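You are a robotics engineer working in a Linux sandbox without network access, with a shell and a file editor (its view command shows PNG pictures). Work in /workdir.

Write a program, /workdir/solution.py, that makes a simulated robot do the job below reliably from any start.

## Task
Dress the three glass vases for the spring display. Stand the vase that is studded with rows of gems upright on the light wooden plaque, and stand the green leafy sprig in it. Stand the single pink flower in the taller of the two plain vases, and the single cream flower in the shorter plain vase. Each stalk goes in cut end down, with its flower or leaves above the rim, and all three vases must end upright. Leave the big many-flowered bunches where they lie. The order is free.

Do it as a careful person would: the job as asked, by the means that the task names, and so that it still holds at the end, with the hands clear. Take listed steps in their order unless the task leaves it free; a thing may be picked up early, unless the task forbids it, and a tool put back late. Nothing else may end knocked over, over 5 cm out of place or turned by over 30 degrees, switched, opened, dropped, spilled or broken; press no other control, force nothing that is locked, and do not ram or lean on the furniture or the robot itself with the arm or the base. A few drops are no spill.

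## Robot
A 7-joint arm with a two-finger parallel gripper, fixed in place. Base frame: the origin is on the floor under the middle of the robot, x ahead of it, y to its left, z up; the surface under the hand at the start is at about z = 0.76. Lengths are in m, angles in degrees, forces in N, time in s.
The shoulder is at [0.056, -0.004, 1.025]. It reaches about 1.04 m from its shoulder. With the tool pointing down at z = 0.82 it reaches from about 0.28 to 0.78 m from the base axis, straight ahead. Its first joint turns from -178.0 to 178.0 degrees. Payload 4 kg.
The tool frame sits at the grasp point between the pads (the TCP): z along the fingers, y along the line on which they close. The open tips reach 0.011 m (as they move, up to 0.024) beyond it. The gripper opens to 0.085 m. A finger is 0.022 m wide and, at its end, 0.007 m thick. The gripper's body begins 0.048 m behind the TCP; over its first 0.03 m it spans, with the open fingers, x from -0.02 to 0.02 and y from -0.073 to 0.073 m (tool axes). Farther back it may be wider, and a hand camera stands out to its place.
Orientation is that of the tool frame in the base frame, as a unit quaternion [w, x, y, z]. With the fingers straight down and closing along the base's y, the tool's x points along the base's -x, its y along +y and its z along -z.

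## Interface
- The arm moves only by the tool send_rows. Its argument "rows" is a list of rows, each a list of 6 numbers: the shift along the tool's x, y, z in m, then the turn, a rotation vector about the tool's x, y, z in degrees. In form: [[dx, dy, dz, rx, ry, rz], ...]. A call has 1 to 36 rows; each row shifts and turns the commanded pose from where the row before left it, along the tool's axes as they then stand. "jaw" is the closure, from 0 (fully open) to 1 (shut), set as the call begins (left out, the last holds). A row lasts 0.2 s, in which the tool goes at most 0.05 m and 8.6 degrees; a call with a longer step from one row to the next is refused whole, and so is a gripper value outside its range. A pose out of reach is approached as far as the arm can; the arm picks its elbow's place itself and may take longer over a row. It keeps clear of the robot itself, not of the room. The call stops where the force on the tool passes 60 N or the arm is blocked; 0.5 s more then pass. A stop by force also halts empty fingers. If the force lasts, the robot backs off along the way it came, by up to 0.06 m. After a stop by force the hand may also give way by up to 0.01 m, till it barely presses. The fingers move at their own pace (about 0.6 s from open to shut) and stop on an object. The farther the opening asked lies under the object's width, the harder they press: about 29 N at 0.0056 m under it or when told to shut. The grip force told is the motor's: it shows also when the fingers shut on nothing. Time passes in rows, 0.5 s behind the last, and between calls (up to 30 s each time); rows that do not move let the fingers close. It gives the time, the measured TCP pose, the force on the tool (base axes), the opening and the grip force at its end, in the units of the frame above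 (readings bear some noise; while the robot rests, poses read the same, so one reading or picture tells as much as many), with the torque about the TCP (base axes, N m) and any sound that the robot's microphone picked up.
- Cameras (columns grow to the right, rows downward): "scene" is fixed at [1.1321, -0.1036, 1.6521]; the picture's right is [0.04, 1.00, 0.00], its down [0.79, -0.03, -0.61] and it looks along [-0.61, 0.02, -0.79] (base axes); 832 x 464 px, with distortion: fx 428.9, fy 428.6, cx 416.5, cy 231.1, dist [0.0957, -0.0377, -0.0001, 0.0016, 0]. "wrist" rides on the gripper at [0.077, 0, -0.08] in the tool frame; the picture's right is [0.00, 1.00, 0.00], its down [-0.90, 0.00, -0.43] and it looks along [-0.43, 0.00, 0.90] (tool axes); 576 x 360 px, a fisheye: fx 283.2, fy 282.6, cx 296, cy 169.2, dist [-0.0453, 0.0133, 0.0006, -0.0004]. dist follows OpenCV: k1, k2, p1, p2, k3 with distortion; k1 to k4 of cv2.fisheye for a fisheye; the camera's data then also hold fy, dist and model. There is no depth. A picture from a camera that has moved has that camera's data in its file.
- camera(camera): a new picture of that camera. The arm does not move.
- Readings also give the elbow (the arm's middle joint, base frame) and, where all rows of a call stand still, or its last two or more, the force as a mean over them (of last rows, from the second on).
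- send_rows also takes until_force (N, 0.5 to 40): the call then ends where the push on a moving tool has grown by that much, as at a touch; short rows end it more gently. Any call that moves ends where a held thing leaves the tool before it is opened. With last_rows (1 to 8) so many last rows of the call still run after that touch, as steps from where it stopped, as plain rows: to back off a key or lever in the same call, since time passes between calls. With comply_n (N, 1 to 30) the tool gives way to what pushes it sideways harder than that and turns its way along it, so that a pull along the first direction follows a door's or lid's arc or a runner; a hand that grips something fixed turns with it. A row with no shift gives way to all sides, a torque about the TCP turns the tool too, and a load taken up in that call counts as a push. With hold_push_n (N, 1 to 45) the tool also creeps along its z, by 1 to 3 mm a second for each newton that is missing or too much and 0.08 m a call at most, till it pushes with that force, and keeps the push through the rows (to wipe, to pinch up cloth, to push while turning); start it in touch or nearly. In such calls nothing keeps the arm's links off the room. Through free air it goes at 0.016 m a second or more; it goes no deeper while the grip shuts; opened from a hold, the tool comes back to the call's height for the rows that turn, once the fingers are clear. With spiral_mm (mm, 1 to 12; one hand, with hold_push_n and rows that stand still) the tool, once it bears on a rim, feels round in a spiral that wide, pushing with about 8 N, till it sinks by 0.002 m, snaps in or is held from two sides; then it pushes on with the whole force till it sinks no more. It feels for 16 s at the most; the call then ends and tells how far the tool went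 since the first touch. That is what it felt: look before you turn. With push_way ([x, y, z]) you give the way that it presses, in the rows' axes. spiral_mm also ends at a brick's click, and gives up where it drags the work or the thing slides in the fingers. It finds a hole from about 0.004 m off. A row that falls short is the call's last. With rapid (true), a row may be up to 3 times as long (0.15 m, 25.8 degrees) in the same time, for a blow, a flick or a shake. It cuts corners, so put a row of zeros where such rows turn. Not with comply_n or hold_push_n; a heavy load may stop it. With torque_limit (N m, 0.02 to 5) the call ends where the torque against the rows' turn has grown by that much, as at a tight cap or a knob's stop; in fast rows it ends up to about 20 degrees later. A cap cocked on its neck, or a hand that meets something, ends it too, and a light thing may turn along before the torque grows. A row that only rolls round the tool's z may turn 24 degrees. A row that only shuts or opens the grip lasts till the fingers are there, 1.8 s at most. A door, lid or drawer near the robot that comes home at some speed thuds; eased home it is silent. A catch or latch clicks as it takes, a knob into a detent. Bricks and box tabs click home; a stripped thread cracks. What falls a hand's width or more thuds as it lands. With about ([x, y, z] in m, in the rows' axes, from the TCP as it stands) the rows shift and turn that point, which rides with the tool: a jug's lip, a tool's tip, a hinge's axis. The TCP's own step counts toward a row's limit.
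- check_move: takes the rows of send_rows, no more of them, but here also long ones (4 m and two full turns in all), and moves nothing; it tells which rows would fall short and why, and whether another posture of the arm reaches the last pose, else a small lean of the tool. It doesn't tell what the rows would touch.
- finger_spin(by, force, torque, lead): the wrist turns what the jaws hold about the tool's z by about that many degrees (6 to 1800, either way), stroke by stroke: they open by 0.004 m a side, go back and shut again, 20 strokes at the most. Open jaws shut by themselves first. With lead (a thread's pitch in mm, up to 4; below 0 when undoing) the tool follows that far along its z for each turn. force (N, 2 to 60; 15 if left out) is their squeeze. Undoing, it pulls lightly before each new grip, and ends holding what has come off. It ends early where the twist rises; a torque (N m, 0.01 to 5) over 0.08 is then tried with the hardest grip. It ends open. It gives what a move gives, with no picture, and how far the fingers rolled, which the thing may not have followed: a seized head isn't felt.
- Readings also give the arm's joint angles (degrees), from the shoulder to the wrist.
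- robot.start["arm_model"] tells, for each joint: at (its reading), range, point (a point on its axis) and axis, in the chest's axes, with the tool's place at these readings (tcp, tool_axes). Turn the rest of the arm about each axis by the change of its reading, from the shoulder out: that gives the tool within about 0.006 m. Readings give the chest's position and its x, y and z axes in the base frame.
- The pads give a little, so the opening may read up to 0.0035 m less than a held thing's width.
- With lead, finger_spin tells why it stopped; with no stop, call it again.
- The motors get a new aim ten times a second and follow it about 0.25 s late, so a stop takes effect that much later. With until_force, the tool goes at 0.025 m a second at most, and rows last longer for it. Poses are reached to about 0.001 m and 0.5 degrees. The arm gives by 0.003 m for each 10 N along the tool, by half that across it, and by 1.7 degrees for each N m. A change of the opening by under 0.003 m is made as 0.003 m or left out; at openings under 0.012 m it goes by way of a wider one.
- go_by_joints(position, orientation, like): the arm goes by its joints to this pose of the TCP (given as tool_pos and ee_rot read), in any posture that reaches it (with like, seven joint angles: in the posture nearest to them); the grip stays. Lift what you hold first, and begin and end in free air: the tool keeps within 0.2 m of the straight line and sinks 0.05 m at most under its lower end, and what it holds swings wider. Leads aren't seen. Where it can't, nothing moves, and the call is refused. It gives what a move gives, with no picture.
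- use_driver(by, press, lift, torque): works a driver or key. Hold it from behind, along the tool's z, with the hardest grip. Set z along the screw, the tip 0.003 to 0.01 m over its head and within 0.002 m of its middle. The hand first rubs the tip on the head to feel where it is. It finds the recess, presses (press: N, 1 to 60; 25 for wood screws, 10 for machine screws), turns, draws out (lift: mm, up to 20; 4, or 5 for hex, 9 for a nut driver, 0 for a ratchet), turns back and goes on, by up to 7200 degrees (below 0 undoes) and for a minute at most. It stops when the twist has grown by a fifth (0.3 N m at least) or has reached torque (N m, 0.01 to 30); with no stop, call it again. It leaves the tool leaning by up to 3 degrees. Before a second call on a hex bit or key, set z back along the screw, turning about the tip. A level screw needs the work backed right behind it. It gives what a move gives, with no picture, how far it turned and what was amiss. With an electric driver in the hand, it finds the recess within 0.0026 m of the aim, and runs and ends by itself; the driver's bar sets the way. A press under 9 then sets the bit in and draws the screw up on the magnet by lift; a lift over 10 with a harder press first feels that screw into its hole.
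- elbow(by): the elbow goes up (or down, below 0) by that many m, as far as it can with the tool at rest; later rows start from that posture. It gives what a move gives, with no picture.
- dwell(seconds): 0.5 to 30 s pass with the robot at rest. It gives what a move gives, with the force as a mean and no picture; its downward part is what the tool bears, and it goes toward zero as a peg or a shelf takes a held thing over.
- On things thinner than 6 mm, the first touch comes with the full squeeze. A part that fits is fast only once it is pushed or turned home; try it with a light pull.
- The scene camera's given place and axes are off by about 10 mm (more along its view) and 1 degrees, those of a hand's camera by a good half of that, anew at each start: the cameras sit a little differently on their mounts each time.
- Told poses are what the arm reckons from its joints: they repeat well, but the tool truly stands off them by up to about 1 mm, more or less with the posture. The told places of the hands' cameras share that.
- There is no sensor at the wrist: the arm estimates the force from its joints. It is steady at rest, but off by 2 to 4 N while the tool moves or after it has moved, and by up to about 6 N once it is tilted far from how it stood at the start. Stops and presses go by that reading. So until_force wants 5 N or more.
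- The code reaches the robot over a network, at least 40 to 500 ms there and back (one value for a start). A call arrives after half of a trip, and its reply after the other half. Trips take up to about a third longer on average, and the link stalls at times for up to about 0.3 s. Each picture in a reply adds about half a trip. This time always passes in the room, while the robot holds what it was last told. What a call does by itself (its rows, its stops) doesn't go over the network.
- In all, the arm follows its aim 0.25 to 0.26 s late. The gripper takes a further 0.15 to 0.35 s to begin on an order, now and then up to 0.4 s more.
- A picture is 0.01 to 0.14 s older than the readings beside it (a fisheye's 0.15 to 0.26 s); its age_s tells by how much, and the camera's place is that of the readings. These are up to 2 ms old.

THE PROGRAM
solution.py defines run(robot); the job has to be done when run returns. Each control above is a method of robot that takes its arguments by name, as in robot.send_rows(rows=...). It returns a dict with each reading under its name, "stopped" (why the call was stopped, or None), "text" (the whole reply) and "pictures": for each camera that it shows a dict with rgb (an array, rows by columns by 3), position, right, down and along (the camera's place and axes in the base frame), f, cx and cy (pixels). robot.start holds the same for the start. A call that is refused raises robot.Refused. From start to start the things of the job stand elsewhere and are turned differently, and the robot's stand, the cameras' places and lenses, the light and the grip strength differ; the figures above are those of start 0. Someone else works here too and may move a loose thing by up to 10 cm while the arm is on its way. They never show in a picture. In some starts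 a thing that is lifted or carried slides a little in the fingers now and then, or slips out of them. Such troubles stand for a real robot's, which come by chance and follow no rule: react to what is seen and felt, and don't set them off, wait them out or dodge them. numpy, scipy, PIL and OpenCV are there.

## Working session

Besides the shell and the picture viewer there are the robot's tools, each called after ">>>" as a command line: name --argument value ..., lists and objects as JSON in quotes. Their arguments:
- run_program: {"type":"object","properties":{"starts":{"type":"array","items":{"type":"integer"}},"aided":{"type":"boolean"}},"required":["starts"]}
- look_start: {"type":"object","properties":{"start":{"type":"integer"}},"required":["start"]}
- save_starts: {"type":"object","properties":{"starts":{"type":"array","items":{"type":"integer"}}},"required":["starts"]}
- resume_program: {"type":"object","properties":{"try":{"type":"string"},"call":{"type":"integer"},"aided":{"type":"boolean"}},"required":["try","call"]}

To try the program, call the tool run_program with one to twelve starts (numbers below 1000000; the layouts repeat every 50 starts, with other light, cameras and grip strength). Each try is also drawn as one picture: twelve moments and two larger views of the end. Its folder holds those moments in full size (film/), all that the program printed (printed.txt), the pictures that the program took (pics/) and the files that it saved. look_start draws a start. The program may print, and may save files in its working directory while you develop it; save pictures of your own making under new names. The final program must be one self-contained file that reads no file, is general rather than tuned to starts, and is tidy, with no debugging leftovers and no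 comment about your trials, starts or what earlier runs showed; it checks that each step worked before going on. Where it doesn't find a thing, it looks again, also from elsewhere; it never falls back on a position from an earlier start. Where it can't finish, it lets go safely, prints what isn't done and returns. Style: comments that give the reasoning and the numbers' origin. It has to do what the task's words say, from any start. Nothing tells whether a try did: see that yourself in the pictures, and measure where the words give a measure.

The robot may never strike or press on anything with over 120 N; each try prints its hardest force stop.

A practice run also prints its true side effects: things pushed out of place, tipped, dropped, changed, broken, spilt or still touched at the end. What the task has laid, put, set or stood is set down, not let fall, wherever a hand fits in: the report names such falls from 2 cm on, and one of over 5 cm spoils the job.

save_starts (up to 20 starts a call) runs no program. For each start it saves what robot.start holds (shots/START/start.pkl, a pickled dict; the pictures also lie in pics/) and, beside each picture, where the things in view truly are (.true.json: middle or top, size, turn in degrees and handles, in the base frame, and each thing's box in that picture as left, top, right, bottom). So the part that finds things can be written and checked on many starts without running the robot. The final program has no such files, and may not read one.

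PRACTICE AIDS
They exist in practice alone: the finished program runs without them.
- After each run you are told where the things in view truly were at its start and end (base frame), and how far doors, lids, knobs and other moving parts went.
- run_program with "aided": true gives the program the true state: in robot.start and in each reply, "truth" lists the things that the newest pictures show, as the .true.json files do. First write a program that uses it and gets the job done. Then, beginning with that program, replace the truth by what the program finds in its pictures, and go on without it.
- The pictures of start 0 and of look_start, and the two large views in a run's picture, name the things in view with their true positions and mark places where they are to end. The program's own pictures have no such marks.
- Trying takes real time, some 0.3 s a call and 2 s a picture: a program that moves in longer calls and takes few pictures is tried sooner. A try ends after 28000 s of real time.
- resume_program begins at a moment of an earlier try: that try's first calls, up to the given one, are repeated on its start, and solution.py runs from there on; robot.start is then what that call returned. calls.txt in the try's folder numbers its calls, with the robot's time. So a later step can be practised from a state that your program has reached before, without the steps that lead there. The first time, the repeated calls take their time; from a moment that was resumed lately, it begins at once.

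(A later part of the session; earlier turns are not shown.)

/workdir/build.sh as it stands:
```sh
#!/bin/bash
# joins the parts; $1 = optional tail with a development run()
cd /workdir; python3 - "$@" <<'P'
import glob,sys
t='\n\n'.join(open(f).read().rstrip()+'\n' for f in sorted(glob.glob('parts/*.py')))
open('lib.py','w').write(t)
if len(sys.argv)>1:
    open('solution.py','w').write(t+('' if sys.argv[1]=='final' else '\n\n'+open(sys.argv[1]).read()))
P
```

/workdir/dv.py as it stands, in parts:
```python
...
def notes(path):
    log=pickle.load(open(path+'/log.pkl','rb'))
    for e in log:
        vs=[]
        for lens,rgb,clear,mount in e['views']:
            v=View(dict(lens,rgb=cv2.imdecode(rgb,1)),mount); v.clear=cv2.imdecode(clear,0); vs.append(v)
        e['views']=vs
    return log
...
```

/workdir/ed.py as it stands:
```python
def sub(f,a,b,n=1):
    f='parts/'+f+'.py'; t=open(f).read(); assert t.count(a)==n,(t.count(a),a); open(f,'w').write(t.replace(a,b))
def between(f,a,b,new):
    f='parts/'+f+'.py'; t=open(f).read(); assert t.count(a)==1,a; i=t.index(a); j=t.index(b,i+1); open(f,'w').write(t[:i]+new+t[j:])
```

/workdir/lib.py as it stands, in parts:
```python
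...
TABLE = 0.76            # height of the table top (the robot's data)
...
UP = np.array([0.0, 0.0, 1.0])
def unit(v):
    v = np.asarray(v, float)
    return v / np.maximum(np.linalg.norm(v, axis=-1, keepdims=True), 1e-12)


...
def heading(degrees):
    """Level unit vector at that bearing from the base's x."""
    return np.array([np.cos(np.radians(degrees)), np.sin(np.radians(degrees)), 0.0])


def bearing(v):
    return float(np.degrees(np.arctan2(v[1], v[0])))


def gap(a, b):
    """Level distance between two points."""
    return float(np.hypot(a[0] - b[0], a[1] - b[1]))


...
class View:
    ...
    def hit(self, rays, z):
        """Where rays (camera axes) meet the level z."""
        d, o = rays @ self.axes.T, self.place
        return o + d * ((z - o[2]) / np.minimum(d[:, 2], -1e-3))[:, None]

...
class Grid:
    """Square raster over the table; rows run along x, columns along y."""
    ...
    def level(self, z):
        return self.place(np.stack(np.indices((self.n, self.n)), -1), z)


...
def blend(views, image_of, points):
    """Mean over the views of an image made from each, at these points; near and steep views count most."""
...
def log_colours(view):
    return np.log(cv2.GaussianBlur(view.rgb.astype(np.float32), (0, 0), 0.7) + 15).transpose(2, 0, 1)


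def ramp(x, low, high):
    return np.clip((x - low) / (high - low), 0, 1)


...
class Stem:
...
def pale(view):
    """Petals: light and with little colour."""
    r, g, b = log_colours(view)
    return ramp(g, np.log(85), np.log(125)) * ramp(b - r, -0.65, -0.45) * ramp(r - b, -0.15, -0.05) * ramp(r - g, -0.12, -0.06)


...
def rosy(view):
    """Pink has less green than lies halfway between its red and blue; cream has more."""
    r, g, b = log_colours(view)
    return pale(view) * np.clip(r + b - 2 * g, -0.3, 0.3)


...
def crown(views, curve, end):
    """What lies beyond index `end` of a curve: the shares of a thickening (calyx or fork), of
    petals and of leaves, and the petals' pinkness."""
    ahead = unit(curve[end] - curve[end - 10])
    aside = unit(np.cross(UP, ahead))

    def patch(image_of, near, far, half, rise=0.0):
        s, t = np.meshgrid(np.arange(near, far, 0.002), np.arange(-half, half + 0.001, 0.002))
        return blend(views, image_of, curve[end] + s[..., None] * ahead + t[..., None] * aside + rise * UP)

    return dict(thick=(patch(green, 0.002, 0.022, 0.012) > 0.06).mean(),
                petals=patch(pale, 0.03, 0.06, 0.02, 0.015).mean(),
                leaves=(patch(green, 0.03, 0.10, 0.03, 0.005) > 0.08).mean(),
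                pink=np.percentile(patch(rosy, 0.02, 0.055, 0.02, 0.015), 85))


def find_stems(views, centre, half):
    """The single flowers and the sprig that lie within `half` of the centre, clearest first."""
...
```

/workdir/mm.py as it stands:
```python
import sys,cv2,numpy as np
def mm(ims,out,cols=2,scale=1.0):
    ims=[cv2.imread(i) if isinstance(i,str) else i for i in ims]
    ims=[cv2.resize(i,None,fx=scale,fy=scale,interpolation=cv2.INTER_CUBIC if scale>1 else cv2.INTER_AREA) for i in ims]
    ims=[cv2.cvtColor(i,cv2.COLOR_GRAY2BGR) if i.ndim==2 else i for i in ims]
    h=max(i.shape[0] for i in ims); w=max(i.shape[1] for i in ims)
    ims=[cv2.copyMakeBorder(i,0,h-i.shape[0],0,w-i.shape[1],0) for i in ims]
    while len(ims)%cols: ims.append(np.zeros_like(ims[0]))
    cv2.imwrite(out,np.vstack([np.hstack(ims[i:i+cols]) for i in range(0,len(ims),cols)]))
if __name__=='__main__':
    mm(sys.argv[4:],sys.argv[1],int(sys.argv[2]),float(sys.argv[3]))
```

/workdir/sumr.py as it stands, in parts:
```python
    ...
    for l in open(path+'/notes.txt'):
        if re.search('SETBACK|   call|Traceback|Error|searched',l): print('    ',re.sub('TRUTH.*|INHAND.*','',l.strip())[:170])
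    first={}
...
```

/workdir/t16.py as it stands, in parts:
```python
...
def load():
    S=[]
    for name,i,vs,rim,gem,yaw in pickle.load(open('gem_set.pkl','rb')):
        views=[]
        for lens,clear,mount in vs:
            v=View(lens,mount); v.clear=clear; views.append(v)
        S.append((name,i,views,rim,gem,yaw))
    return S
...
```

>>> run_program --starts '[3,0,31,32,34,35]'

```text
start 3: the program ran to its end; ended at 601 s after 338 calls; force stops 0; side effects: none; picture: runs/015_start3/film.png
truly, at the start (base frame, m): jewelled vase middle [0.382, 0.07, 0.852], turned 150.0 degrees; wooden plaque middle [0.355, -0.132, 0.767], turned -120.0 degrees; magnolia stem middle [0.483, 0.293, 0.781], turned 88.0 degrees; short vase top [0.766, 0.229, 0.777], turned 153.0 degrees; magnolia stem middle [0.505, -0.353, 0.787], turned -163.0 degrees; tall vase top [0.815, -0.128, 0.777], turned -29.0 degrees; green sprig middle [0.386, -0.603, 0.781], turned 80.0 degrees; table tripod middle [0.614, -0.166, 0.827], turned 8.0 degrees; tripod leg middle [0.571, -0.109, 0.786], turned to -0.0 degrees (shut 0.0, open 62.0); tripod leg middle [0.587, -0.232, 0.786], turned to -0.0 degrees (shut 0.0, open 62.0); tripod leg middle [0.686, -0.156, 0.786], turned to -0.0 degrees (shut 0.0, open 62.0); tall vase middle [0.815, -0.128, 0.873], turned -29.0 degrees
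truly, at the end (base frame, m): jewelled vase middle [0.36, -0.134, 0.866], turned 154.0 degrees; wooden plaque middle [0.355, -0.132, 0.767], turned -120.0 degrees; magnolia stem middle [0.79, 0.244, 0.929], turned 80.0 degrees; short vase top [0.766, 0.229, 0.777], turned 153.0 degrees; magnolia stem middle [0.83, -0.132, 0.934], turned 150.0 degrees; tall vase top [0.815, -0.128, 0.777], turned -29.0 degrees; green sprig middle [0.354, -0.167, 0.947], turned 41.0 degrees; table tripod middle [0.614, -0.166, 0.827], turned 8.0 degrees; tripod leg middle [0.587, -0.232, 0.786], turned to -0.0 degrees (shut 0.0, open 62.0); tall vase middle [0.815, -0.128, 0.873], turned -29.0 degrees; tripod leg middle [0.686, -0.156, 0.786], turned to -0.0 degrees (shut 0.0, open 62.0); tripod leg middle [0.571, -0.109, 0.786], turned to -0.0 degrees (shut 0.0, open 62.0); rhinestone pack middle [0.717, -0.48, 0.762], turned -101.0 degrees; poster board middle [0.886, -0.053, 0.76], turned -90.0 degrees; narrow marbled block middle [0.963, -0.165, 0.771], turned -88.0 degrees
truly, parts that move: tripod leg turns from 0 (shut) to 62 (open) degrees: -0 at the start, -0 to -0 on the way, -0 at the end; tripod leg turns from 0 (shut) to 62 (open) degrees: -0 at the start, -0 to -0 on the way, -0 at the end; tripod leg turns from 0 (shut) to 62 (open) degrees: -0 at the start, -0 to -0 on the way, -0 at the end; loaded glue stick slides from 0 (shut) to 95 (open) mm: 0 at the start, 0 to 0 on the way, 0 at the end; tripod leg turns from 0 (shut) to 62 (open) degrees: -0 at the start, -0 to -0 on the way, -0 at the end; glue gun trigger turns from 0 (shut) to 20 (open) degrees: -0 at the start, -0 to -0 on the way, -0 at the end; outlet switch turns from -12 (shut) to 12 (open) degrees: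 12 at the start, 12 to 12 on the way, 12 at the end; wire stand turns from 0 (shut) to 100 (open) degrees: -0 at the start, -0 to -0 on the way, -0 at the end

start 0: the program ran to its end; ended at 498 s after 274 calls; force stops 0; side effects: none; picture: runs/015_start0/film.png
truly, at the start (base frame, m): jewelled vase middle [0.344, 0.109, 0.852], turned 21.0 degrees; wooden plaque middle [0.49, -0.026, 0.767], turned 70.0 degrees; magnolia stem middle [0.483, 0.293, 0.781], turned 88.0 degrees; magnolia stem middle [0.505, -0.353, 0.787], turned -163.0 degrees; tall vase top [0.842, -0.155, 0.777], turned 62.0 degrees; green sprig middle [0.3, -0.42, 0.781], turned -90.0 degrees; gem vase top [0.346, 0.108, 0.776], turned 21.0 degrees; tripod leg middle [0.587, -0.232, 0.786], turned to -0.0 degrees (shut 0.0, open 62.0); table tripod middle [0.614, -0.166, 0.827], turned 8.0 degrees; tripod leg middle [0.571, -0.109, 0.786], turned to -0.0 degrees (shut 0.0, open 62.0); tripod leg middle [0.686, -0.156, 0.786], turned to -0.0 degrees (shut 0.0, open 62.0); rhinestone pack middle [0.717, -0.48, 0.762], turned -101.0 degrees; border sticker pack middle [0.631, -0.609, 0.765], turned -126.0 degrees
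truly, at the end (base frame, m): jewelled vase middle [0.488, -0.025, 0.866], turned 20.0 degrees; wooden plaque middle [0.49, -0.026, 0.767], turned 70.0 degrees; magnolia stem middle [0.887, -0.002, 0.928], turned 51.0 degrees; magnolia stem middle [0.856, -0.156, 0.934], turned 169.0 degrees; green sprig middle [0.522, -0.007, 0.949], turned -93.0 degrees; gem vase top [0.491, -0.026, 0.79], turned 20.0 degrees; table tripod middle [0.614, -0.166, 0.827], turned 8.0 degrees; tall vase middle [0.842, -0.155, 0.873], turned 62.0 degrees; tripod leg middle [0.686, -0.156, 0.786], turned to -0.0 degrees (shut 0.0, open 62.0); tripod leg middle [0.587, -0.232, 0.786], turned to -0.0 degrees (shut 0.0, open 62.0); tripod leg middle [0.571, -0.109, 0.786], turned to -0.0 degrees (shut 0.0, open 62.0); medium vase middle [0.859, -0.003, 0.856], turned 160.0 degrees; rhinestone pack middle [0.717, -0.48, 0.762], turned -101.0 degrees; poster board middle [0.886, -0.053, 0.76], turned -90.0 degrees; narrow marbled block middle [0.963, -0.165, 0.771], turned -88.0 degrees
truly, parts that move: tripod leg turns from 0 (shut) to 62 (open) degrees: -0 at the start, -0 to -0 on the way, -0 at the end; tripod leg turns from 0 (shut) to 62 (open) degrees: -0 at the start, -0 to -0 on the way, -0 at the end; tripod leg turns from 0 (shut) to 62 (open) degrees: -0 at the start, -0 to -0 on the way, -0 at the end; tripod leg turns from 0 (shut) to 62 (open) degrees: -0 at the start, -0 to -0 on the way, -0 at the end; loaded glue stick slides from 0 (shut) to 95 (open) mm: 0 at the start, 0 to 0 on the way, 0 at the end; outlet switch turns from -12 (shut) to 12 (open) degrees: 12 at the start, 12 to 12 on the way, 12 at the end; glue gun trigger turns from 0 (shut) to 20 (open) degrees: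 -0 at the start, -0 to -0 on the way, -0 at the end; wire stand turns from 0 (shut) to 100 (open) degrees: -0 at the start, -0 to -0 on the way, -0 at the end

start 31: the program ran to its end; ended at 462 s after 275 calls; force stops 0; side effects: none; picture: runs/015_start31/film.png
truly, at the start (base frame, m): jewelled vase middle [0.234, 0.367, 0.852], turned -22.0 degrees; wooden plaque middle [0.387, 0.239, 0.767], turned -40.0 degrees; magnolia stem middle [0.205, 0.619, 0.781], turned 133.0 degrees; short vase top [0.484, 0.657, 0.777], turned 173.0 degrees; magnolia stem middle [0.677, 0.179, 0.787], turned -118.0 degrees; tall vase top [0.742, 0.57, 0.777], turned 17.0 degrees; green sprig middle [0.58, -0.014, 0.781], turned -45.0 degrees; tripod leg middle [0.551, 0.398, 0.786], turned to -0.0 degrees (shut 0.0, open 62.0); table tripod middle [0.622, 0.388, 0.827], turned 53.0 degrees; tripod leg middle [0.65, 0.322, 0.786], turned to -0.0 degrees (shut 0.0, open 62.0); tripod leg middle [0.666, 0.445, 0.786], turned to -0.0 degrees (shut 0.0, open 62.0); medium vase middle [0.484, 0.657, 0.856], turned 173.0 degrees
truly, at the end (base frame, m): jewelled vase middle [0.387, 0.241, 0.866], turned -20.0 degrees; wooden plaque middle [0.387, 0.239, 0.767], turned -40.0 degrees; magnolia stem middle [0.492, 0.684, 0.929], turned 127.0 degrees; short vase top [0.484, 0.657, 0.777], turned 173.0 degrees; magnolia stem middle [0.748, 0.583, 0.934], turned -135.0 degrees; green sprig middle [0.359, 0.265, 0.946], turned -84.0 degrees; gem vase top [0.388, 0.238, 0.79], turned -20.0 degrees; table tripod middle [0.622, 0.388, 0.827], turned 53.0 degrees; tripod leg middle [0.666, 0.445, 0.786], turned to -0.0 degrees (shut 0.0, open 62.0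); tall vase middle [0.742, 0.57, 0.873], turned 17.0 degrees; tripod leg middle [0.65, 0.322, 0.786], turned to -0.0 degrees (shut 0.0, open 62.0); tripod leg middle [0.551, 0.398, 0.786], turned to -0.0 degrees (shut 0.0, open 62.0); medium vase middle [0.484, 0.657, 0.856], turned 173.0 degrees; poster board middle [0.734, 0.66, 0.76], turned -45.0 degrees; narrow marbled block middle [0.868, 0.635, 0.771], turned -43.0 degrees; rhinestone pack middle [0.916, 0.239, 0.762], turned -56.0 degrees
truly, parts that move: tripod leg turns from 0 (shut) to 62 (open) degrees: -0 at the start, -0 to -0 on the way, -0 at the end; tripod leg turns from 0 (shut) to 62 (open) degrees: -0 at the start, -0 to -0 on the way, -0 at the end; tripod leg turns from 0 (shut) to 62 (open) degrees: -0 at the start, -0 to -0 on the way, -0 at the end; tripod leg turns from 0 (shut) to 62 (open) degrees: -0 at the start, -0 to -0 on the way, -0 at the end; loaded glue stick slides from 0 (shut) to 95 (open) mm: 0 at the start, 0 to 0 on the way, 0 at the end; wire stand turns from 0 (shut) to 100 (open) degrees: -0 at the start, -0 to -0 on the way, -0 at the end; glue gun trigger turns from 0 (shut) to 20 (open) degrees: -0 at the start, -0 to -0 on the way, -0 at the end; outlet switch turns from -12 (shut) to 12 (open) degrees: 12 at the start, 12 to 12 on the way, 12 at the end

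start 32: the program ran to its end; ended at 526 s after 288 calls; force stops 0; side effects: none; picture: runs/015_start32/film.png
truly, at the start (base frame, m): jewelled vase middle [0.245, 0.308, 0.852], turned -168.0 degrees; wooden plaque middle [0.539, 0.193, 0.767], turned 30.0 degrees; magnolia stem middle [0.205, 0.548, 0.781], turned 133.0 degrees; magnolia stem middle [0.677, 0.108, 0.787], turned -118.0 degrees; tall vase top [0.614, 0.501, 0.777], turned 160.0 degrees; green sprig middle [0.58, -0.085, 0.781], turned -45.0 degrees; table tripod middle [0.622, 0.318, 0.827], turned 53.0 degrees; tripod leg middle [0.551, 0.327, 0.786], turned to -0.0 degrees (shut 0.0, open 62.0); tripod leg middle [0.65, 0.251, 0.786], turned to -0.0 degrees (shut 0.0, open 62.0); tripod leg middle [0.666, 0.375, 0.786], turned to -0.0 degrees (shut 0.0, open 62.0)
truly, at the end (base frame, m): jewelled vase middle [0.539, 0.192, 0.866], turned -169.0 degrees; wooden plaque middle [0.539, 0.193, 0.767], turned 30.0 degrees; magnolia stem middle [0.72, 0.62, 0.929], turned 65.0 degrees; magnolia stem middle [0.607, 0.514, 0.934], turned -74.0 degrees; green sprig middle [0.553, 0.242, 0.939], turned -100.0 degrees; table tripod middle [0.622, 0.318, 0.827], turned 53.0 degrees; tall vase middle [0.614, 0.501, 0.873], turned 160.0 degrees; tripod leg middle [0.551, 0.327, 0.786], turned to -0.0 degrees (shut 0.0, open 62.0); tripod leg middle [0.65, 0.251, 0.786], turned to -0.0 degrees (shut 0.0, open 62.0); tripod leg middle [0.666, 0.375, 0.786], turned to -0.0 degrees (shut 0.0, open 62.0)
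truly, parts that move: tripod leg turns from 0 (shut) to 62 (open) degrees: -0 at the start, -0 to -0 on the way, -0 at the end; tripod leg turns from 0 (shut) to 62 (open) degrees: -0 at the start, -0 to -0 on the way, -0 at the end; tripod leg turns from 0 (shut) to 62 (open) degrees: -0 at the start, -0 to -0 on the way, -0 at the end; tripod leg turns from 0 (shut) to 62 (open) degrees: -0 at the start, -0 to -0 on the way, -0 at the end; loaded glue stick slides from 0 (shut) to 95 (open) mm: 0 at the start, 0 to 0 on the way, 0 at the end; wire stand turns from 0 (shut) to 100 (open) degrees: -0 at the start, -0 to -0 on the way, -0 at the end; outlet switch turns from -12 (shut) to 12 (open) degrees: 12 at the start, 12 to 12 on the way, 12 at the end; glue gun trigger turns from 0 (shut) to 20 (open) degrees: -0 at the start, -0 to -0 on the way, -0 at the end

start 34: the program ran to its end; ended at 629 s after 344 calls; force stops 0; side effects: none; picture: runs/015_start34/film.png
truly, at the start (base frame, m): jewelled vase middle [0.307, 0.003, 0.852], turned 35.0 degrees; wooden plaque middle [0.344, -0.211, 0.767], turned 24.0 degrees; magnolia stem middle [0.483, 0.243, 0.781], turned 88.0 degrees; magnolia stem middle [0.505, -0.403, 0.787], turned -163.0 degrees; tall vase top [0.806, -0.125, 0.777], turned -75.0 degrees; green sprig middle [0.3, -0.47, 0.781], turned -90.0 degrees; gem vase top [0.31, 0.003, 0.776], turned 35.0 degrees; tripod leg middle [0.587, -0.282, 0.786], turned to -0.0 degrees (shut 0.0, open 62.0); table tripod middle [0.614, -0.216, 0.827], turned 8.0 degrees; tripod leg middle [0.571, -0.159, 0.786], turned to -0.0 degrees (shut 0.0, open 62.0)
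truly, at the end (base frame, m): jewelled vase middle [0.344, -0.211, 0.866], turned 34.0 degrees; wooden plaque middle [0.344, -0.211, 0.767], turned 24.0 degrees; magnolia stem middle [0.71, 0.065, 0.929], turned 110.0 degrees; magnolia stem middle [0.821, -0.126, 0.934], turned 168.0 degrees; green sprig middle [0.353, -0.174, 0.947], turned -142.0 degrees; table tripod middle [0.614, -0.216, 0.827], turned 8.0 degrees; tall vase middle [0.806, -0.125, 0.873], turned -75.0 degrees; tripod leg middle [0.686, -0.206, 0.786], turned to -0.0 degrees (shut 0.0, open 62.0); tripod leg middle [0.571, -0.159, 0.786], turned to -0.0 degrees (shut 0.0, open 62.0); tripod leg middle [0.587, -0.282, 0.786], turned to -0.0 degrees (shut 0.0, open 62.0); medium vase middle [0.696, 0.041, 0.856], turned -158.0 degrees; poster board middle [0.886, -0.103, 0.76], turned -90.0 degrees; narrow marbled block middle [0.963, -0.215, 0.771], turned -88.0 degrees
truly, parts that move: tripod leg turns from 0 (shut) to 62 (open) degrees: -0 at the start, -0 to -0 on the way, -0 at the end; tripod leg turns from 0 (shut) to 62 (open) degrees: -0 at the start, -0 to -0 on the way, -0 at the end; tripod leg turns from 0 (shut) to 62 (open) degrees: -0 at the start, -0 to -0 on the way, -0 at the end; loaded glue stick slides from 0 (shut) to 95 (open) mm: 0 at the start, 0 to 0 on the way, 0 at the end; tripod leg turns from 0 (shut) to 62 (open) degrees: -0 at the start, -0 to -0 on the way, -0 at the end; glue gun trigger turns from 0 (shut) to 20 (open) degrees: -0 at the start, -0 to -0 on the way, -0 at the end; wire stand turns from 0 (shut) to 100 (open) degrees: -0 at the start, -0 to -0 on the way, -0 at the end

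start 35: the program ran to its end; ended at 475 s after 276 calls; force stops 0; side effects: none; picture: runs/015_start35/film.png
truly, at the start (base frame, m): jewelled vase middle [0.48, 0.296, 0.852], turned 124.0 degrees; wooden plaque middle [0.365, 0.212, 0.767], turned 139.0 degrees; magnolia stem middle [0.24, 0.513, 0.781], turned 133.0 degrees; short vase top [0.599, 0.592, 0.777], turned -64.0 degrees; magnolia stem middle [0.713, 0.073, 0.787], turned -118.0 degrees; tall vase top [0.693, 0.482, 0.777], turned 30.0 degrees; green sprig middle [0.615, -0.12, 0.781], turned -45.0 degrees; gem vase top [0.481, 0.299, 0.776], turned 124.0 degrees
truly, at the end (base frame, m): jewelled vase middle [0.364, 0.213, 0.866], turned 121.0 degrees; wooden plaque middle [0.366, 0.212, 0.767], turned 139.0 degrees; magnolia stem middle [0.616, 0.615, 0.928], turned 94.0 degrees; magnolia stem middle [0.704, 0.492, 0.934], turned -152.0 degrees; green sprig middle [0.334, 0.239, 0.946], turned -79.0 degrees; table tripod middle [0.658, 0.282, 0.827], turned 53.0 degrees; tripod leg middle [0.586, 0.292, 0.786], turned to -0.0 degrees (shut 0.0, open 62.0); tripod leg middle [0.685, 0.216, 0.786], turned to -0.0 degrees (shut 0.0, open 62.0); tripod leg middle [0.701, 0.339, 0.786], turned to -0.0 degrees (shut 0.0, open 62.0); tall vase middle [0.693, 0.482, 0.873], turned 30.0 degrees; medium vase middle [0.599, 0.592, 0.856], turned -64.0 degrees; poster board middle [0.77, 0.554, 0.76], turned -45.0 degrees
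truly, parts that move: tripod leg turns from 0 (shut) to 62 (open) degrees: -0 at the start, -0 to -0 on the way, -0 at the end; tripod leg turns from 0 (shut) to 62 (open) degrees: -0 at the start, -0 to -0 on the way, -0 at the end; tripod leg turns from 0 (shut) to 62 (open) degrees: -0 at the start, -0 to -0 on the way, -0 at the end; tripod leg turns from 0 (shut) to 62 (open) degrees: -0 at the start, -0 to -0 on the way, -0 at the end; loaded glue stick slides from 0 (shut) to 95 (open) mm: 0 at the start, 0 to 0 on the way, 0 at the end; glue gun trigger turns from 0 (shut) to 20 (open) degrees: -0 at the start, -0 to -0 on the way, -0 at the end; wire stand turns from 0 (shut) to 100 (open) degrees: -0 at the start, -0 to -0 on the way, -0 at the end
```

```bash
cd /workdir && python3 sumr.py 015 | cut -c1-220; grep -h carried runs/015*/notes.txt | tr '\n' ' ' | cut -c1-900
```

```text
015_start0 gem [-0.0, 0.025, 0.319] swivel min 0.65 moves [] rim min 0.93 home [(0, 0), (0, -1), (0, 0)] refused 1
015_start3 gem [-0.001, 0.008, 0.254] swivel min 0.66 moves [-25, -16] rim min 0.88 home [(1, 1), (0, 1), (0, -2)] refused 1
     55 [224 407s] SETBACK the sprig slipped out of the fingers
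     71 [268 476s] SETBACK the sprig slid in the fingers at the vase's mouth
     76 [275 484s] SETBACK the sprig slid in the fingers at the vase's mouth
     81 [282 493s] SETBACK the sprig slid in the fingers at the vase's mouth
015_start31 gem [0.001, 0.006, 0.367] swivel min 0.68 moves [-19, -21] rim min 0.93 home [(1, 0), (1, 3), (1, 3)] refused 1
015_start32 gem [0.002, 0.009, 0.098, 0.254] swivel min 0.5 moves [-36, -16, -9] rim min 0.88 home [(0, 0), (1, 0), (0, 0)] refused 0
015_start34 gem [-0.006, 0.004, 0.25] swivel min 0.76 moves [-12] rim min 0.86 home [(0, 1), (1, 3), (1, 0)] refused 0
     call 227 send_rows stopped: stopped in row 5: the held thing left the tool; the commanded pose is now the measured one []
     55 [228 425s] SETBACK the sprig slipped out of the fingers
     63 [256 468s] SETBACK the sprig is no longer where it was
015_start35 gem [-0.001, 0.011, 0.191] swivel min 0.69 moves [-33] rim min 0.91 home [(0, 1), (0, 1), (1, 0)] refused 0
23 [123 230s] carried [0.68 0.14 0.98] 38 [171 313s] carried [ 0.63 -0.24  0.98] 55 [222 405s] carried [ 0.46 -0.3   0.98] 23 [121 230s] carried [ 0.64 -0.24  0.98] 38 [173 320s] carried [0.56 0.3  0.98] 64 [256 457s] carried [ 0.5  -0.43  0.98] 24 [116 204s] carried [0.64 0.33 0.98] 41 [169 287s] carried [0.31 0.65 0.98] 59 [225 378s] carried [0.64 0.17 0.98] 24 [131 250s] carried [0.43 0.52 0.98] 41 [181 335s] carried [0.69 0.21 0.98] 59 [233 427s] carried [ 0.56 -0.02  0.98] 23 [122 234s] carried [ 0.64 -0.29  0.98] 38 [172 322s] carried [0.59 0.2  0.98] 73 [291 524s] carried [ 0.51 -0.36  0.98] 23 [120 216s] carried [0.41 0.52 0.98] 38 [170 296s] carried [0.63 0.29 0.98] 56 [224 386s] carried [0.6  0.08 0.98] 
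```

View /workdir/runs/015_start32/film.png

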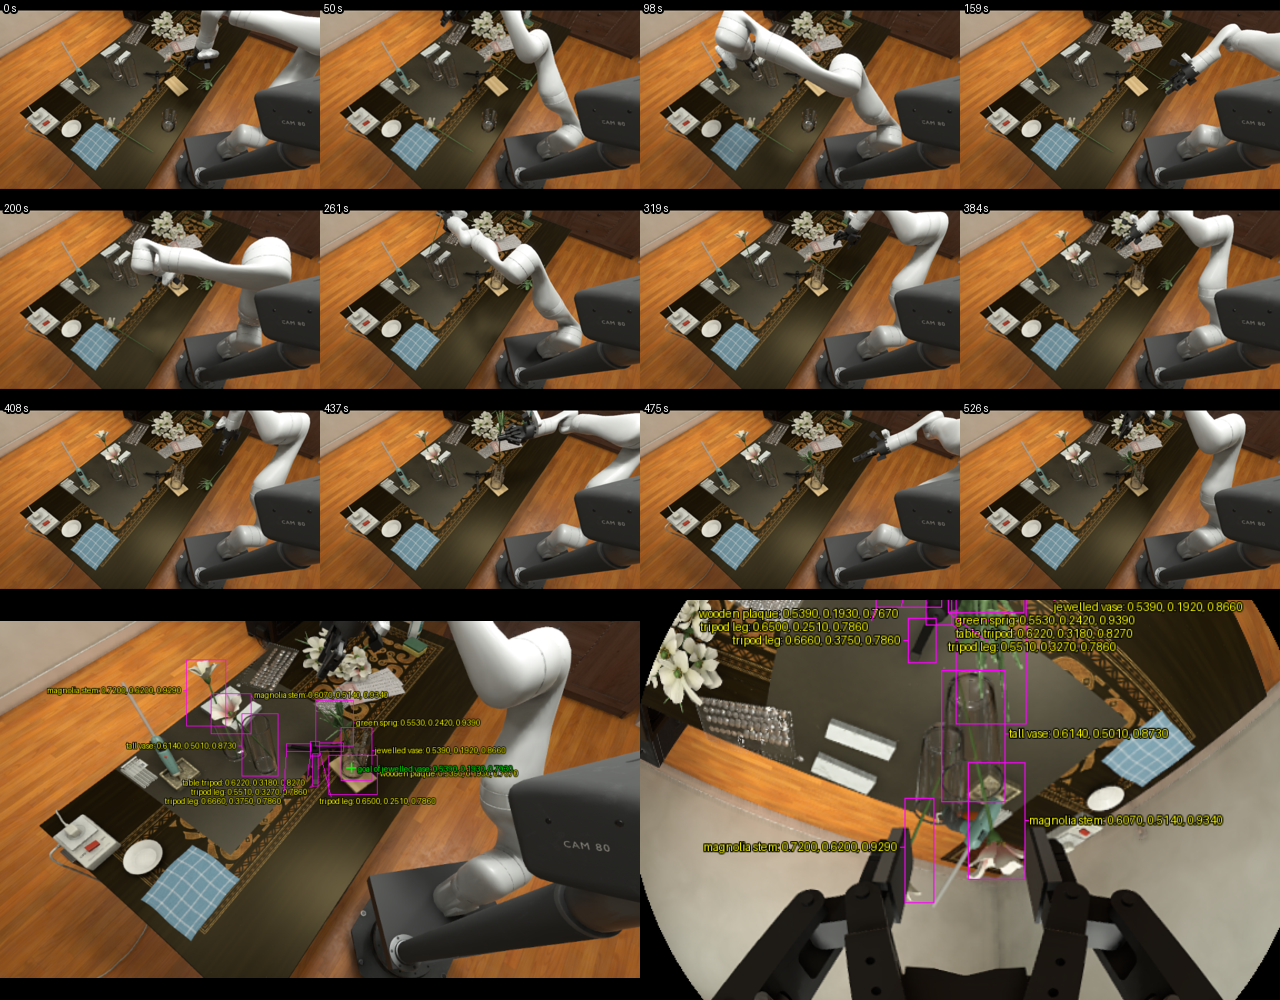

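```bash
cd /workdir && sed -n 64,92p runs/015_start3/notes.txt | cut -c1-150; grep " vase \[" runs/015_start32/notes.txt; cat runs/01*/notes.txt | grep "\] vase \[" | sed 's/TRUTH.*//' | awk '{print $(NF-4), $(NF-3), $(NF-1)}' | sort -k2 -n | awk 'NR<=14'
```

```text
63 [255 454s] lifted 0.0056
64 [256 457s] carried [ 0.5  -0.43  0.98]
65 [262 469s] swivel 0.75 [ 0.001  0.    -0.016] [ 70.  70. 112. 109.  12.  73. -90.]
66 [262 469s] rim [-0.005  0.001  0.   ] 1.03 0.54 1.0 1.0
67 [264 471s] swivel 0.75 [ 0.     0.    -0.001] [ 68.  73. 111. 110.  12.  72. -90.]
68 [264 471s] rim [ 0.    -0.001  0.   ] 0.99 0.53 1.0 1.0
69 [267 476s] swivel 0.74 [-0.     0.     0.001] [ 68.  78. 106. 114.   8.  70. -94.]
70 [267 476s] rim [-0.001  0.003  0.   ] 1.02 0.52 1.0 1.0
71 [268 476s] SETBACK the sprig slid in the fingers at the vase's mouth
72 [271 480s] swivel 0.75 [0. 0. 0.] [ 68.  73. 111. 110.  12.  72. -90.]
73 [271 480s] rim [0.001 0.002 0.   ] 0.93 0.54 1.0 1.0
74 [274 484s] swivel 0.74 [0. 0. 0.] [ 68.  78. 106. 114.   7.  70. -94.]
75 [274 484s] rim [-0.001 -0.001  0.   ] 1.02 0.52 1.0 1.0
76 [275 484s] SETBACK the sprig slid in the fingers at the vase's mouth
77 [278 488s] swivel 0.75 [0. 0. 0.] [ 68.  73. 112. 110.  12.  72. -90.]
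78 [278 488s] rim [ 0.    -0.001  0.   ] 0.97 0.53 1.0 1.0
79 [281 493s] swivel 0.74 [0. 0. 0.] [ 68.  78. 106. 114.   7.  70. -94.]
80 [281 493s] rim [ 0.    -0.001  0.   ] 1.07 0.52 1.0 1.0
81 [282 493s] SETBACK the sprig slid in the fingers at the vase's mouth
82 [285 497s] swivel 0.75 [0. 0. 0.] [ 68.  73. 111. 110.  12.  72. -90.]
83 [285 497s] rim [ 0.    -0.001  0.   ] 1.05 0.52 1.0 1.0
84 [288 501s] swivel 0.74 [0. 0. 0.] [ 68.  77. 106. 114.   7.  70. -94.]
85 [288 501s] rim [-0.001  0.     0.   ] 0.96 0.54 1.0 1.0
86 [293 513s] home False [-0.0001  0.0008 -0.0021] 0.0 [-2.1 -2.5  4. ]
87 [307 542s] plaque [ 0.354 -0.132  0.774] 0.74
88 [307 542s] spot gem vase [([0.0, 0.001, 0.0], 0.42)]
89 [307 542s]    stalk_in [0.98 0.21] 232.0
90 [309 548s] refused it found no way there; nothing moved
91 [319 568s] plaque [ 0.355 -0.132  0.774] 0.76
1 [40 92s] vase [0.6125 0.5031 0.9808] 0.5 0.53 3 [0.002, 141.0]
2 [47 106s] vase [0.693  0.6106 0.9465] 0.45 0.6 3 [0.009, 69.0]
3 [55 123s] vase [0.211  0.7646 1.023 ] 0.37 0.1 3 [0.098, 117.0]
4 [65 142s] vase [0.241  0.3106 0.9427] 0.35 0.52 3 [0.254, 324.0]
6 [75 159s] spot gem vase [([0.001, -0.003, 0.0], 0.46)]
8 [81 169s] spot gem vase [([-0.001, 0.005, 0.0], 0.48)]
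9 [84 173s] spot gem vase [([-0.001, 0.004, 0.0], 0.57)]
15 [103 208s] spot gem vase [([-0.002, 0.005, 0.014], 0.38)]
17 [111 222s] spot short vase [([0.0, -0.001, 0.0], 0.57)]
32 [155 297s] spot short vase [([-0.001, -0.0, 0.0], 0.57)]
34 [162 309s] spot tall vase [([0.002, 0.0, 0.0], 0.57)]
49 [205 384s] spot tall vase [([-0.001, -0.0, 0.0], 0.49)]
52 [213 398s] spot gem vase [([0.003, -0.002, 0.0], 0.51)]
68 [260 475s] spot gem vase [([-0.001, -0.001, 0.0], 0.4)]
71 [270 491s] spot gem vase [([-0.0, 0.002, 0.0], 0.4)]
73 [279 508s] spot short vase [([0.001, 0.001, 0.0], 0.42)]
75 [287 524s] spot tall vase [([-0.0, 0.0, 0.0], 0.46)]
0.37 0.1 [0.098,
0.38 0.1 [0.008,
0.36 0.13 [0.037,
0.4 0.15 [0.024,
0.44 0.18 [0.056,
0.43 0.23 [0.036,
0.52 0.38 [0.014,
0.51 0.4 [0.004,
0.51 0.4 [0.011,
0.43 0.41 [0.191,
0.37 0.42 [0.282,
0.48 0.43 [0.001,
0.5 0.44 [0.005,
0.56 0.44 [0.034,
```

```bash
cd /workdir && cat > t26.py <<'E'
import pickle,glob,numpy as np
full=[];empty=[];sp=[]
for path in sorted(glob.glob('runs/01[1-9]*')+glob.glob('runs/02*')):
    if path.endswith('013_start3') or path.endswith('013_start19') : continue
    log=pickle.load(open(path+'/log.pkl','rb')); filled=set(); last=None
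    for i,e in enumerate(log):
        w=e['words']
        if w[0]=='located': last={'sprig':'gem vase','pink flower':'tall vase','cream flower':'short vase'}[w[1]]
        if w[0]=='home': filled.add(last)
        if w[0]=='spot': name=w[1]; sp.append((w[2][0][1] if w[2] else 0,name,name in filled,path[5:],i))
        if w[0].strip()=='stalk_in':
            s=np.prod(w[1])**(1/len(w[1])); (full if name in filled else empty).append((round(float(s),2),name,w[1].tolist(),path[5:],i))
print(len(full),len(empty)); print(*sorted(full)[:8],sep='\n'); print(*sorted(empty)[-6:],sep='\n'); print(*sorted(sp)[:12],sep='\n')
E
python3 t26.py
```

```text
174 186
(0.43, 'gem vase', [0.3, 0.62], '013_start26', 59)
(0.45, 'gem vase', [0.21, 0.97], '012_start15', 62)
(0.45, 'gem vase', [0.31, 0.64], '013_start26', 62)
(0.45, 'gem vase', [0.98, 0.21], '015_start3', 89)
(0.45, 'gem vase', [1.0, 0.2], '015_start3', 93)
(0.46, 'gem vase', [0.24, 0.9], '015_start31', 70)
(0.46, 'gem vase', [0.31, 0.69], '012_start17', 64)
(0.48, 'gem vase', [0.23, 1.0], '012_start15', 59)
(0.23, 'short vase', [0.52, 0.1], '013_start20', 31)
(0.23, 'tall vase', [0.18, 0.29], '014_start30', 26)
(0.23, 'tall vase', [0.2, 0.27], '011_start33', 17)
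(0.25, 'short vase', [0.5, 0.13], '012_start11', 17)
(0.25, 'tall vase', [0.29, 0.21], '011_start7', 17)
(0.28, 'gem vase', [0.33, 0.23], '012_start17', 8)
(0.35, 'gem vase', True, '012_start2', 61)
(0.36, 'gem vase', True, '012_start15', 61)
(0.36, 'gem vase', True, '012_start2', 64)
(0.37, 'gem vase', False, '014_start30', 5)
(0.38, 'gem vase', False, '015_start32', 15)
(0.38, 'gem vase', True, '011_start2', 74)
(0.38, 'gem vase', True, '012_start18', 64)
(0.38, 'gem vase', True, '015_start0', 65)
(0.38, 'tall vase', True, '012_start2', 68)
(0.39, 'gem vase', True, '011_start2', 77)
(0.39, 'gem vase', True, '013_start28', 73)
(0.4, 'gem vase', False, '014_start30', 14)
```

```bash
cd /workdir && grep -h "s\] found" runs/01*/notes.txt | sed 's/.*found \[\([0-9]*\), \([0-9]*\)\].*\] \([0-9.]*\) \[(.*/\1 \2 \3/' | sort -k2 -n | head -4;  grep -h "s\] found" runs/01*/notes.txt | sed 's/.*found \[\([0-9]*\), \([0-9]*\)\].*\] \([0-9.]*\) \[(.*/\1 \2 \3/' | sort -k1 -n | head -3; grep -h "s\] found" runs/01*/notes.txt | sed 's/.*found \[\([0-9]*\), \([0-9]*\)\].*\] \([0-9.]*\) \[(.*/\1 \2 \3/' | sort -k3 -n | head -3; grep -h "s\] found" runs/01[1-9]*/notes.txt | sed 's/TRUTH.*//; s/.*\[(/[(/' | awk '{print length($0), $0}' | sort -n | tail -3; grep -h " shows " runs/01[1-9]*/notes.txt | sed 's/TRUTH.*//' | awk '{print $6,$5}' | sort -n | head -8 | tr '\n' ';'; grep -h "s\] plaque" runs/01[1-9]*/notes.txt | sed 's/TRUTH.*//; s/INHAND.*//' | awk '{print $NF}' | sort -n | head -8 | tr '\n' ' '; grep -h "s\] down\|s\] pinched" runs/015*/notes.txt | cut -c1-100
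```

```text
460 405 0.9
471 407 0.92
574 433 0.89
486 440 0.74
352 584 0.67
453 644 0.67
460 405 0.9
352 584 0.67
453 644 0.67
762 630 0.72
100 [(True, 0.212, 0.16, 0.0), (False, 0.28200000000000003, 0.14, -0.04), (False, 0.276, 0.13, 0.06)]   
100 [(True, 0.214, 0.17, 0.0), (False, 0.276, 0.15, 0.03), (False, 0.28200000000000003, 0.14, -0.03)]   
101 [(True, 0.214, 0.16, -0.0), (False, 0.28200000000000003, 0.15, -0.07), (False, 0.278, 0.15, 0.04)]   
0.0 45;0.0 47;0.0 54;0.0 55;0.0 59;0.0 64;0.0 78;0.0 85;0.34 0.4 0.43 0.44 0.47 0.49 0.51 0.52 9 [78 162s] pinched 0.0052 [ 0.  -0.7  1.5]
12 [85 174s] down True 0.005433333333333179 [ 1.   0.6 -1.5]
9 [78 163s] pinched 0.0045 [-1.  -0.3  0.1]
12 [85 173s] down True 0.012700000000000045 [ 0.8 -1.  -2.3]
10 [73 145s] pinched 0.0049 [1.4 0.9 1.1]
13 [80 156s] down True 0.005299999999999971 [-0.2  0.2 -0.6]
10 [87 180s] pinched 0.0048 [1.2 0.2 0.3]
13 [94 193s] down True 0.005733333333333257 [ 1.2 -1.6 -2.7]
9 [77 163s] pinched 0.0048 [-1.2  0.9  0.1]
12 [84 175s] down True 0.00656666666666661 [ 1.6 -0.8 -3. ]
9 [76 151s] pinched 0.0048 [1.  0.9 0.5]
12 [83 161s] down True 0.006466666666666732 [ 0.6  1.  -2.1]
```

```bash
cd /workdir && cat > t27.py <<'E'
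import pickle,glob,numpy as np
D=[];M=[]
for path in sorted(glob.glob('runs/01[1-9]*')+glob.glob('runs/02*')):
    log=pickle.load(open(path+'/log.pkl','rb'))
    for i,e in enumerate(log):
        w=e['words']
        if w[0]=='found':
            f=sorted(s[3] for s in w[4] if not s[0]); D.append((round(f[-1]-f[0],2),len(w[4]),path[5:])); lev=(f[0]+f[-1])/2
        if w[0]=='located' and w[1]!='sprig':
            M.append((round((w[2][0][3]-lev)*(1 if 'pink' in w[1] else -1),3) if w[2] else -9,w[1],path[5:],i))
print(sorted(D)[:10],max(d[1] for d in D)); print(sorted(M)[:8])
E
python3 t27.py
```

```text
[(0.02, 3, '015_start31'), (0.03, 3, '011_start4'), (0.03, 3, '013_start20'), (0.05, 3, '014_start3'), (0.06, 3, '011_start33'), (0.06, 3, '013_start22'), (0.06, 3, '013_start3'), (0.06, 3, '014_start19'), (0.06, 3, '015_start3'), (0.07, 3, '013_start19')] 3
[(-9, 'pink flower', '013_start19', 38), (0.015, 'pink flower', '013_start19', 44), (0.015, 'pink flower', '013_start19', 52), (0.015, 'pink flower', '013_start19', 106), (0.025, 'cream flower', '013_start26', 18), (0.025, 'cream flower', '014_start3', 54), (0.025, 'pink flower', '013_start19', 98), (0.025, 'pink flower', '013_start19', 102)]
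```

```bash
cd /workdir && cat > t28.py <<'E'
from dv import *
ims=[];S=[]
for path in sorted(glob.glob('runs/01[1-9]*')):
    log=notes(path); loc={}
    for e in log:
        w=e['words']
        if w[0]=='located' and w[1]!='sprig' and w[2] and w[1] not in loc: loc[w[1]]=e
    f=[e for e in log if e['words'][0]=='found'][0]
    if len(loc)<2: continue
    S.append((path[5:],f['views'],{k:(e['views'],np.array(e['words'][2][0][0]),e['words'][2][0][3]) for k,e in loc.items()}))
    if path[5:] in('015_start31','011_start4','013_start20','014_start3','013_start26','012_start2'):
        for k in sorted(loc):
            e=loc[k]; a,b=np.array(e['words'][2][0][0]); c=b+0.035*unit(b-a)
            g=Grid(c,0.08,0.001).level(c[2]+0.01)
            for vs in (f['views'],e['views'][:1]):
                ims.append(np.dstack([blend(vs,lambda v:v.rgb[...,ch].astype(np.float32),g) for ch in (2,1,0)]).clip(0,255).astype(np.uint8))
print(sorted(round(d['pink flower'][2]-d['cream flower'][2],2) for _,_,d in S))
mm(ims,'v/a.png',8,1.0)
for _,vs,d in S:
    for v in vs+sum((x[0] for x in d.values()),[]): v.cache={}
pickle.dump(S,open('/tmp/flowers.pkl','wb'))
E
python3 t28.py
```

```text
[0.08, 0.08, 0.09, 0.09, 0.09, 0.1, 0.1, 0.1, 0.1, 0.11, 0.11, 0.12, 0.12, 0.12, 0.12, 0.12, 0.12, 0.13, 0.13, 0.13, 0.13, 0.14, 0.14, 0.14, 0.14, 0.14, 0.14, 0.15, 0.16, 0.17, 0.17]
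```

View /workdir/v/a.png

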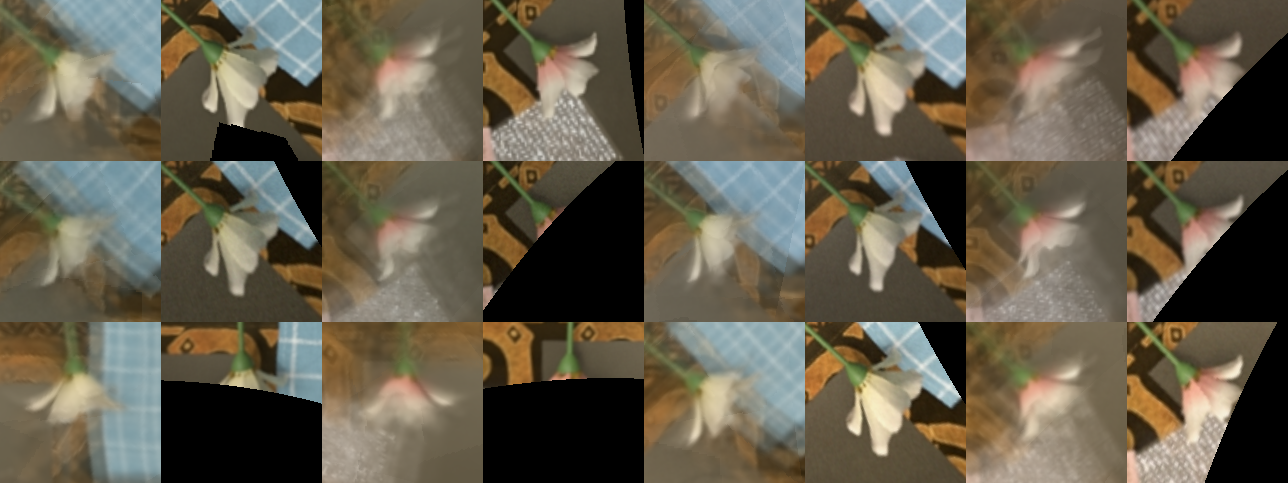

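```bash
cd /workdir && cat > t29.py <<'E'
from dv import *
S=pickle.load(open('/tmp/flowers.pkl','rb'))
@cached
def r1(v): r,g,b=log_colours(v); return np.clip(r+b-2*g,-0.3,0.3)
@cached
def r2(v): r,g,b=log_colours(v); return np.clip(r-g,0,0.3)*ramp(b-g,-0.35,-0.2)
@cached
def r3(v): r,g,b=log_colours(v); return np.clip(np.minimum(r-g,r+b-2*g),-0.1,0.3)
def stat(vs,ends,f,near,far,half,rise,pc):
    a,b=ends; ahead=unit(b-a); aside=unit(np.cross(UP,ahead))
    s,t=np.meshgrid(np.arange(near,far,0.002),np.arange(-half,half+.001,0.002))
    return np.percentile(blend(vs,f,b+s[...,None]*ahead+t[...,None]*aside+rise*UP),pc)
for nm,f in (('rosy',rosy),('r1',r1),('r2',r2),('r3',r3)):
    for par in ((0.02,0.055,0.02,0.015,85),(0.016,0.04,0.012,0.01,85),(0.016,0.04,0.012,0.01,70)):
        X=np.array([[stat(vs,d[k][1],f,*par) for vs in (sv,d[k][0]) for k in ('pink flower','cream flower')] for _,sv,d in S])
        lev=X[:,:2].mean(1)
        print(nm,par,'survey diff min/med %.3f %.3f'%((X[:,0]-X[:,1]).min(),np.median(X[:,0]-X[:,1])),'close margin %.3f %.3f'%((X[:,2]-lev).min(),(lev-X[:,3]).min()),'abs',np.round([X[:,[0,2]].min(),X[:,[1,3]].max()],3))
E
python3 t29.py
```

```text
Traceback (most recent call last):
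  File "/workdir/t29.py", line 15, in <module>
    X=np.array([[stat(vs,d[k][1],f,*par) for vs in (sv,d[k][0]) for k in ('pink flower','cream flower')] for _,sv,d in S])
                                                         ^
NameError: name 'k' is not defined
```

```bash
cd /workdir && sed -i "s/\[stat(vs,d\[k\]\[1\],f,\*par) for vs in (sv,d\[k\]\[0\]) for k in/[stat(d[k][0] if c else sv,d[k][1],f,*par) for c in (0,1) for k in/" t29.py && python3 t29.py
```

```text
rosy (0.02, 0.055, 0.02, 0.015, 85) survey diff min/med 0.082 0.113 close margin 0.035 0.016 abs [ 0.028 -0.01 ]
rosy (0.016, 0.04, 0.012, 0.01, 85) survey diff min/med 0.165 0.238 close margin 0.097 0.078 abs [ 0.06 -0.06]
rosy (0.016, 0.04, 0.012, 0.01, 70) survey diff min/med 0.165 0.215 close margin 0.091 0.068 abs [ 0.054 -0.068]
r1 (0.02, 0.055, 0.02, 0.015, 85) survey diff min/med 0.121 0.151 close margin 0.056 0.032 abs [ 0.028 -0.041]
r1 (0.016, 0.04, 0.012, 0.01, 85) survey diff min/med 0.216 0.256 close margin 0.142 0.080 abs [ 0.112 -0.061]
r1 (0.016, 0.04, 0.012, 0.01, 70) survey diff min/med 0.194 0.232 close margin 0.121 0.071 abs [ 0.082 -0.068]
r2 (0.02, 0.055, 0.02, 0.015, 85) survey diff min/med 0.094 0.122 close margin 0.034 0.030 abs [0.119 0.115]
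r2 (0.016, 0.04, 0.012, 0.01, 85) survey diff min/med 0.172 0.220 close margin 0.102 0.081 abs [0.225 0.099]
r2 (0.016, 0.04, 0.012, 0.01, 70) survey diff min/med 0.141 0.181 close margin 0.093 0.065 abs [0.181 0.092]
r3 (0.02, 0.055, 0.02, 0.015, 85) survey diff min/med 0.110 0.141 close margin 0.053 0.037 abs [ 0.028 -0.041]
r3 (0.016, 0.04, 0.012, 0.01, 85) survey diff min/med 0.205 0.238 close margin 0.130 0.088 abs [ 0.112 -0.061]
r3 (0.016, 0.04, 0.012, 0.01, 70) survey diff min/med 0.178 0.209 close margin 0.107 0.082 abs [ 0.082 -0.068]
```

```bash
cd /workdir && python3 - <<'E'
from ed import *
sub('34_stems','''    return pale(view) * np.clip(r + b - 2 * g, -0.3, 0.3)''','''    return np.clip(r + b - 2 * g, -0.3, 0.3)''')
sub('34_stems',"patch(rosy, 0.02, 0.055, 0.02, 0.015), 85","patch(rosy, 0.008, 0.044, 0.012, 0.01), 85")
E
./build.sh dev_tail.py; cat > t30.py <<'E'
from dv import *
from multiprocessing import Pool
S=pickle.load(open('/tmp/flowers.pkl','rb'))
def f(i):
    name,sv,d=S[i]; sc=[v for v in sv if not v.fisheye][0]
    centre=0.55*heading(bearing(sc.hit(np.array([[0,0,1.]]),TABLE)[0])); st=find_stems(sv,centre,0.65); out=[]
    for close in (0,1):
      for k in ('pink flower','cream flower'):
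        ss=find_stems(d[k][0],d[k][1].mean(0),0.2) if close else st
        s=min(ss,key=lambda s:gap(s.stalk[-1],d[k][1][1])); out.append(s.pink)
        if not close: out.append(np.dot(s.stalk[-1]-d[k][1][1],unit(d[k][1][1]-d[k][1][0])))
    return out
X=np.array(Pool(4).map(f,range(len(S)))); np.set_printoptions(precision=3,suppress=True,linewidth=200)
print('pink, along, cream, along, close pink, close cream'); print(X.min(0)); print(np.median(X,0)); print(X.max(0)); print(np.sort(X[:,0]-X[:,2])[:5])
E
time python3 t30.py
```

```text
multiprocessing.pool.RemoteTraceback: 
"""
Traceback (most recent call last):
  File "/workdir/t30.py", line 10, in f
    s=min(ss,key=lambda s:gap(s.stalk[-1],d[k][1][1])); out.append(s.pink)
ValueError: min() iterable argument is empty
"""

The above exception was the direct cause of the following exception:

Traceback (most recent call last):
  File "/workdir/t30.py", line 13, in <module>
    X=np.array(Pool(4).map(f,range(len(S)))); np.set_printoptions(precision=3,suppress=True,linewidth=200)
               ~~~~~~~~~~~^^^^^^^^^^^^^^^^^
ValueError: min() iterable argument is empty

real	1m7.407s
user	2m6.662s
sys	0m5.263s
```

```bash
cd /workdir && sed -i "s/ss=find_stems(d\[k\]\[0\],/ss=find_stems(d[k][0]+[sc],/" t30.py && time python3 t30.py
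```

```text
pink, along, cream, along, close pink, close cream
[ 0.103 -0.    -0.123  0.     0.108 -0.132]
[ 0.134  0.002 -0.098  0.002  0.156 -0.103]
[ 0.185  0.004 -0.055  0.004  0.204 -0.06 ]
[0.201 0.203 0.216 0.217 0.219]
real	1m14.872s
user	2m19.414s
sys	0m5.606s
```

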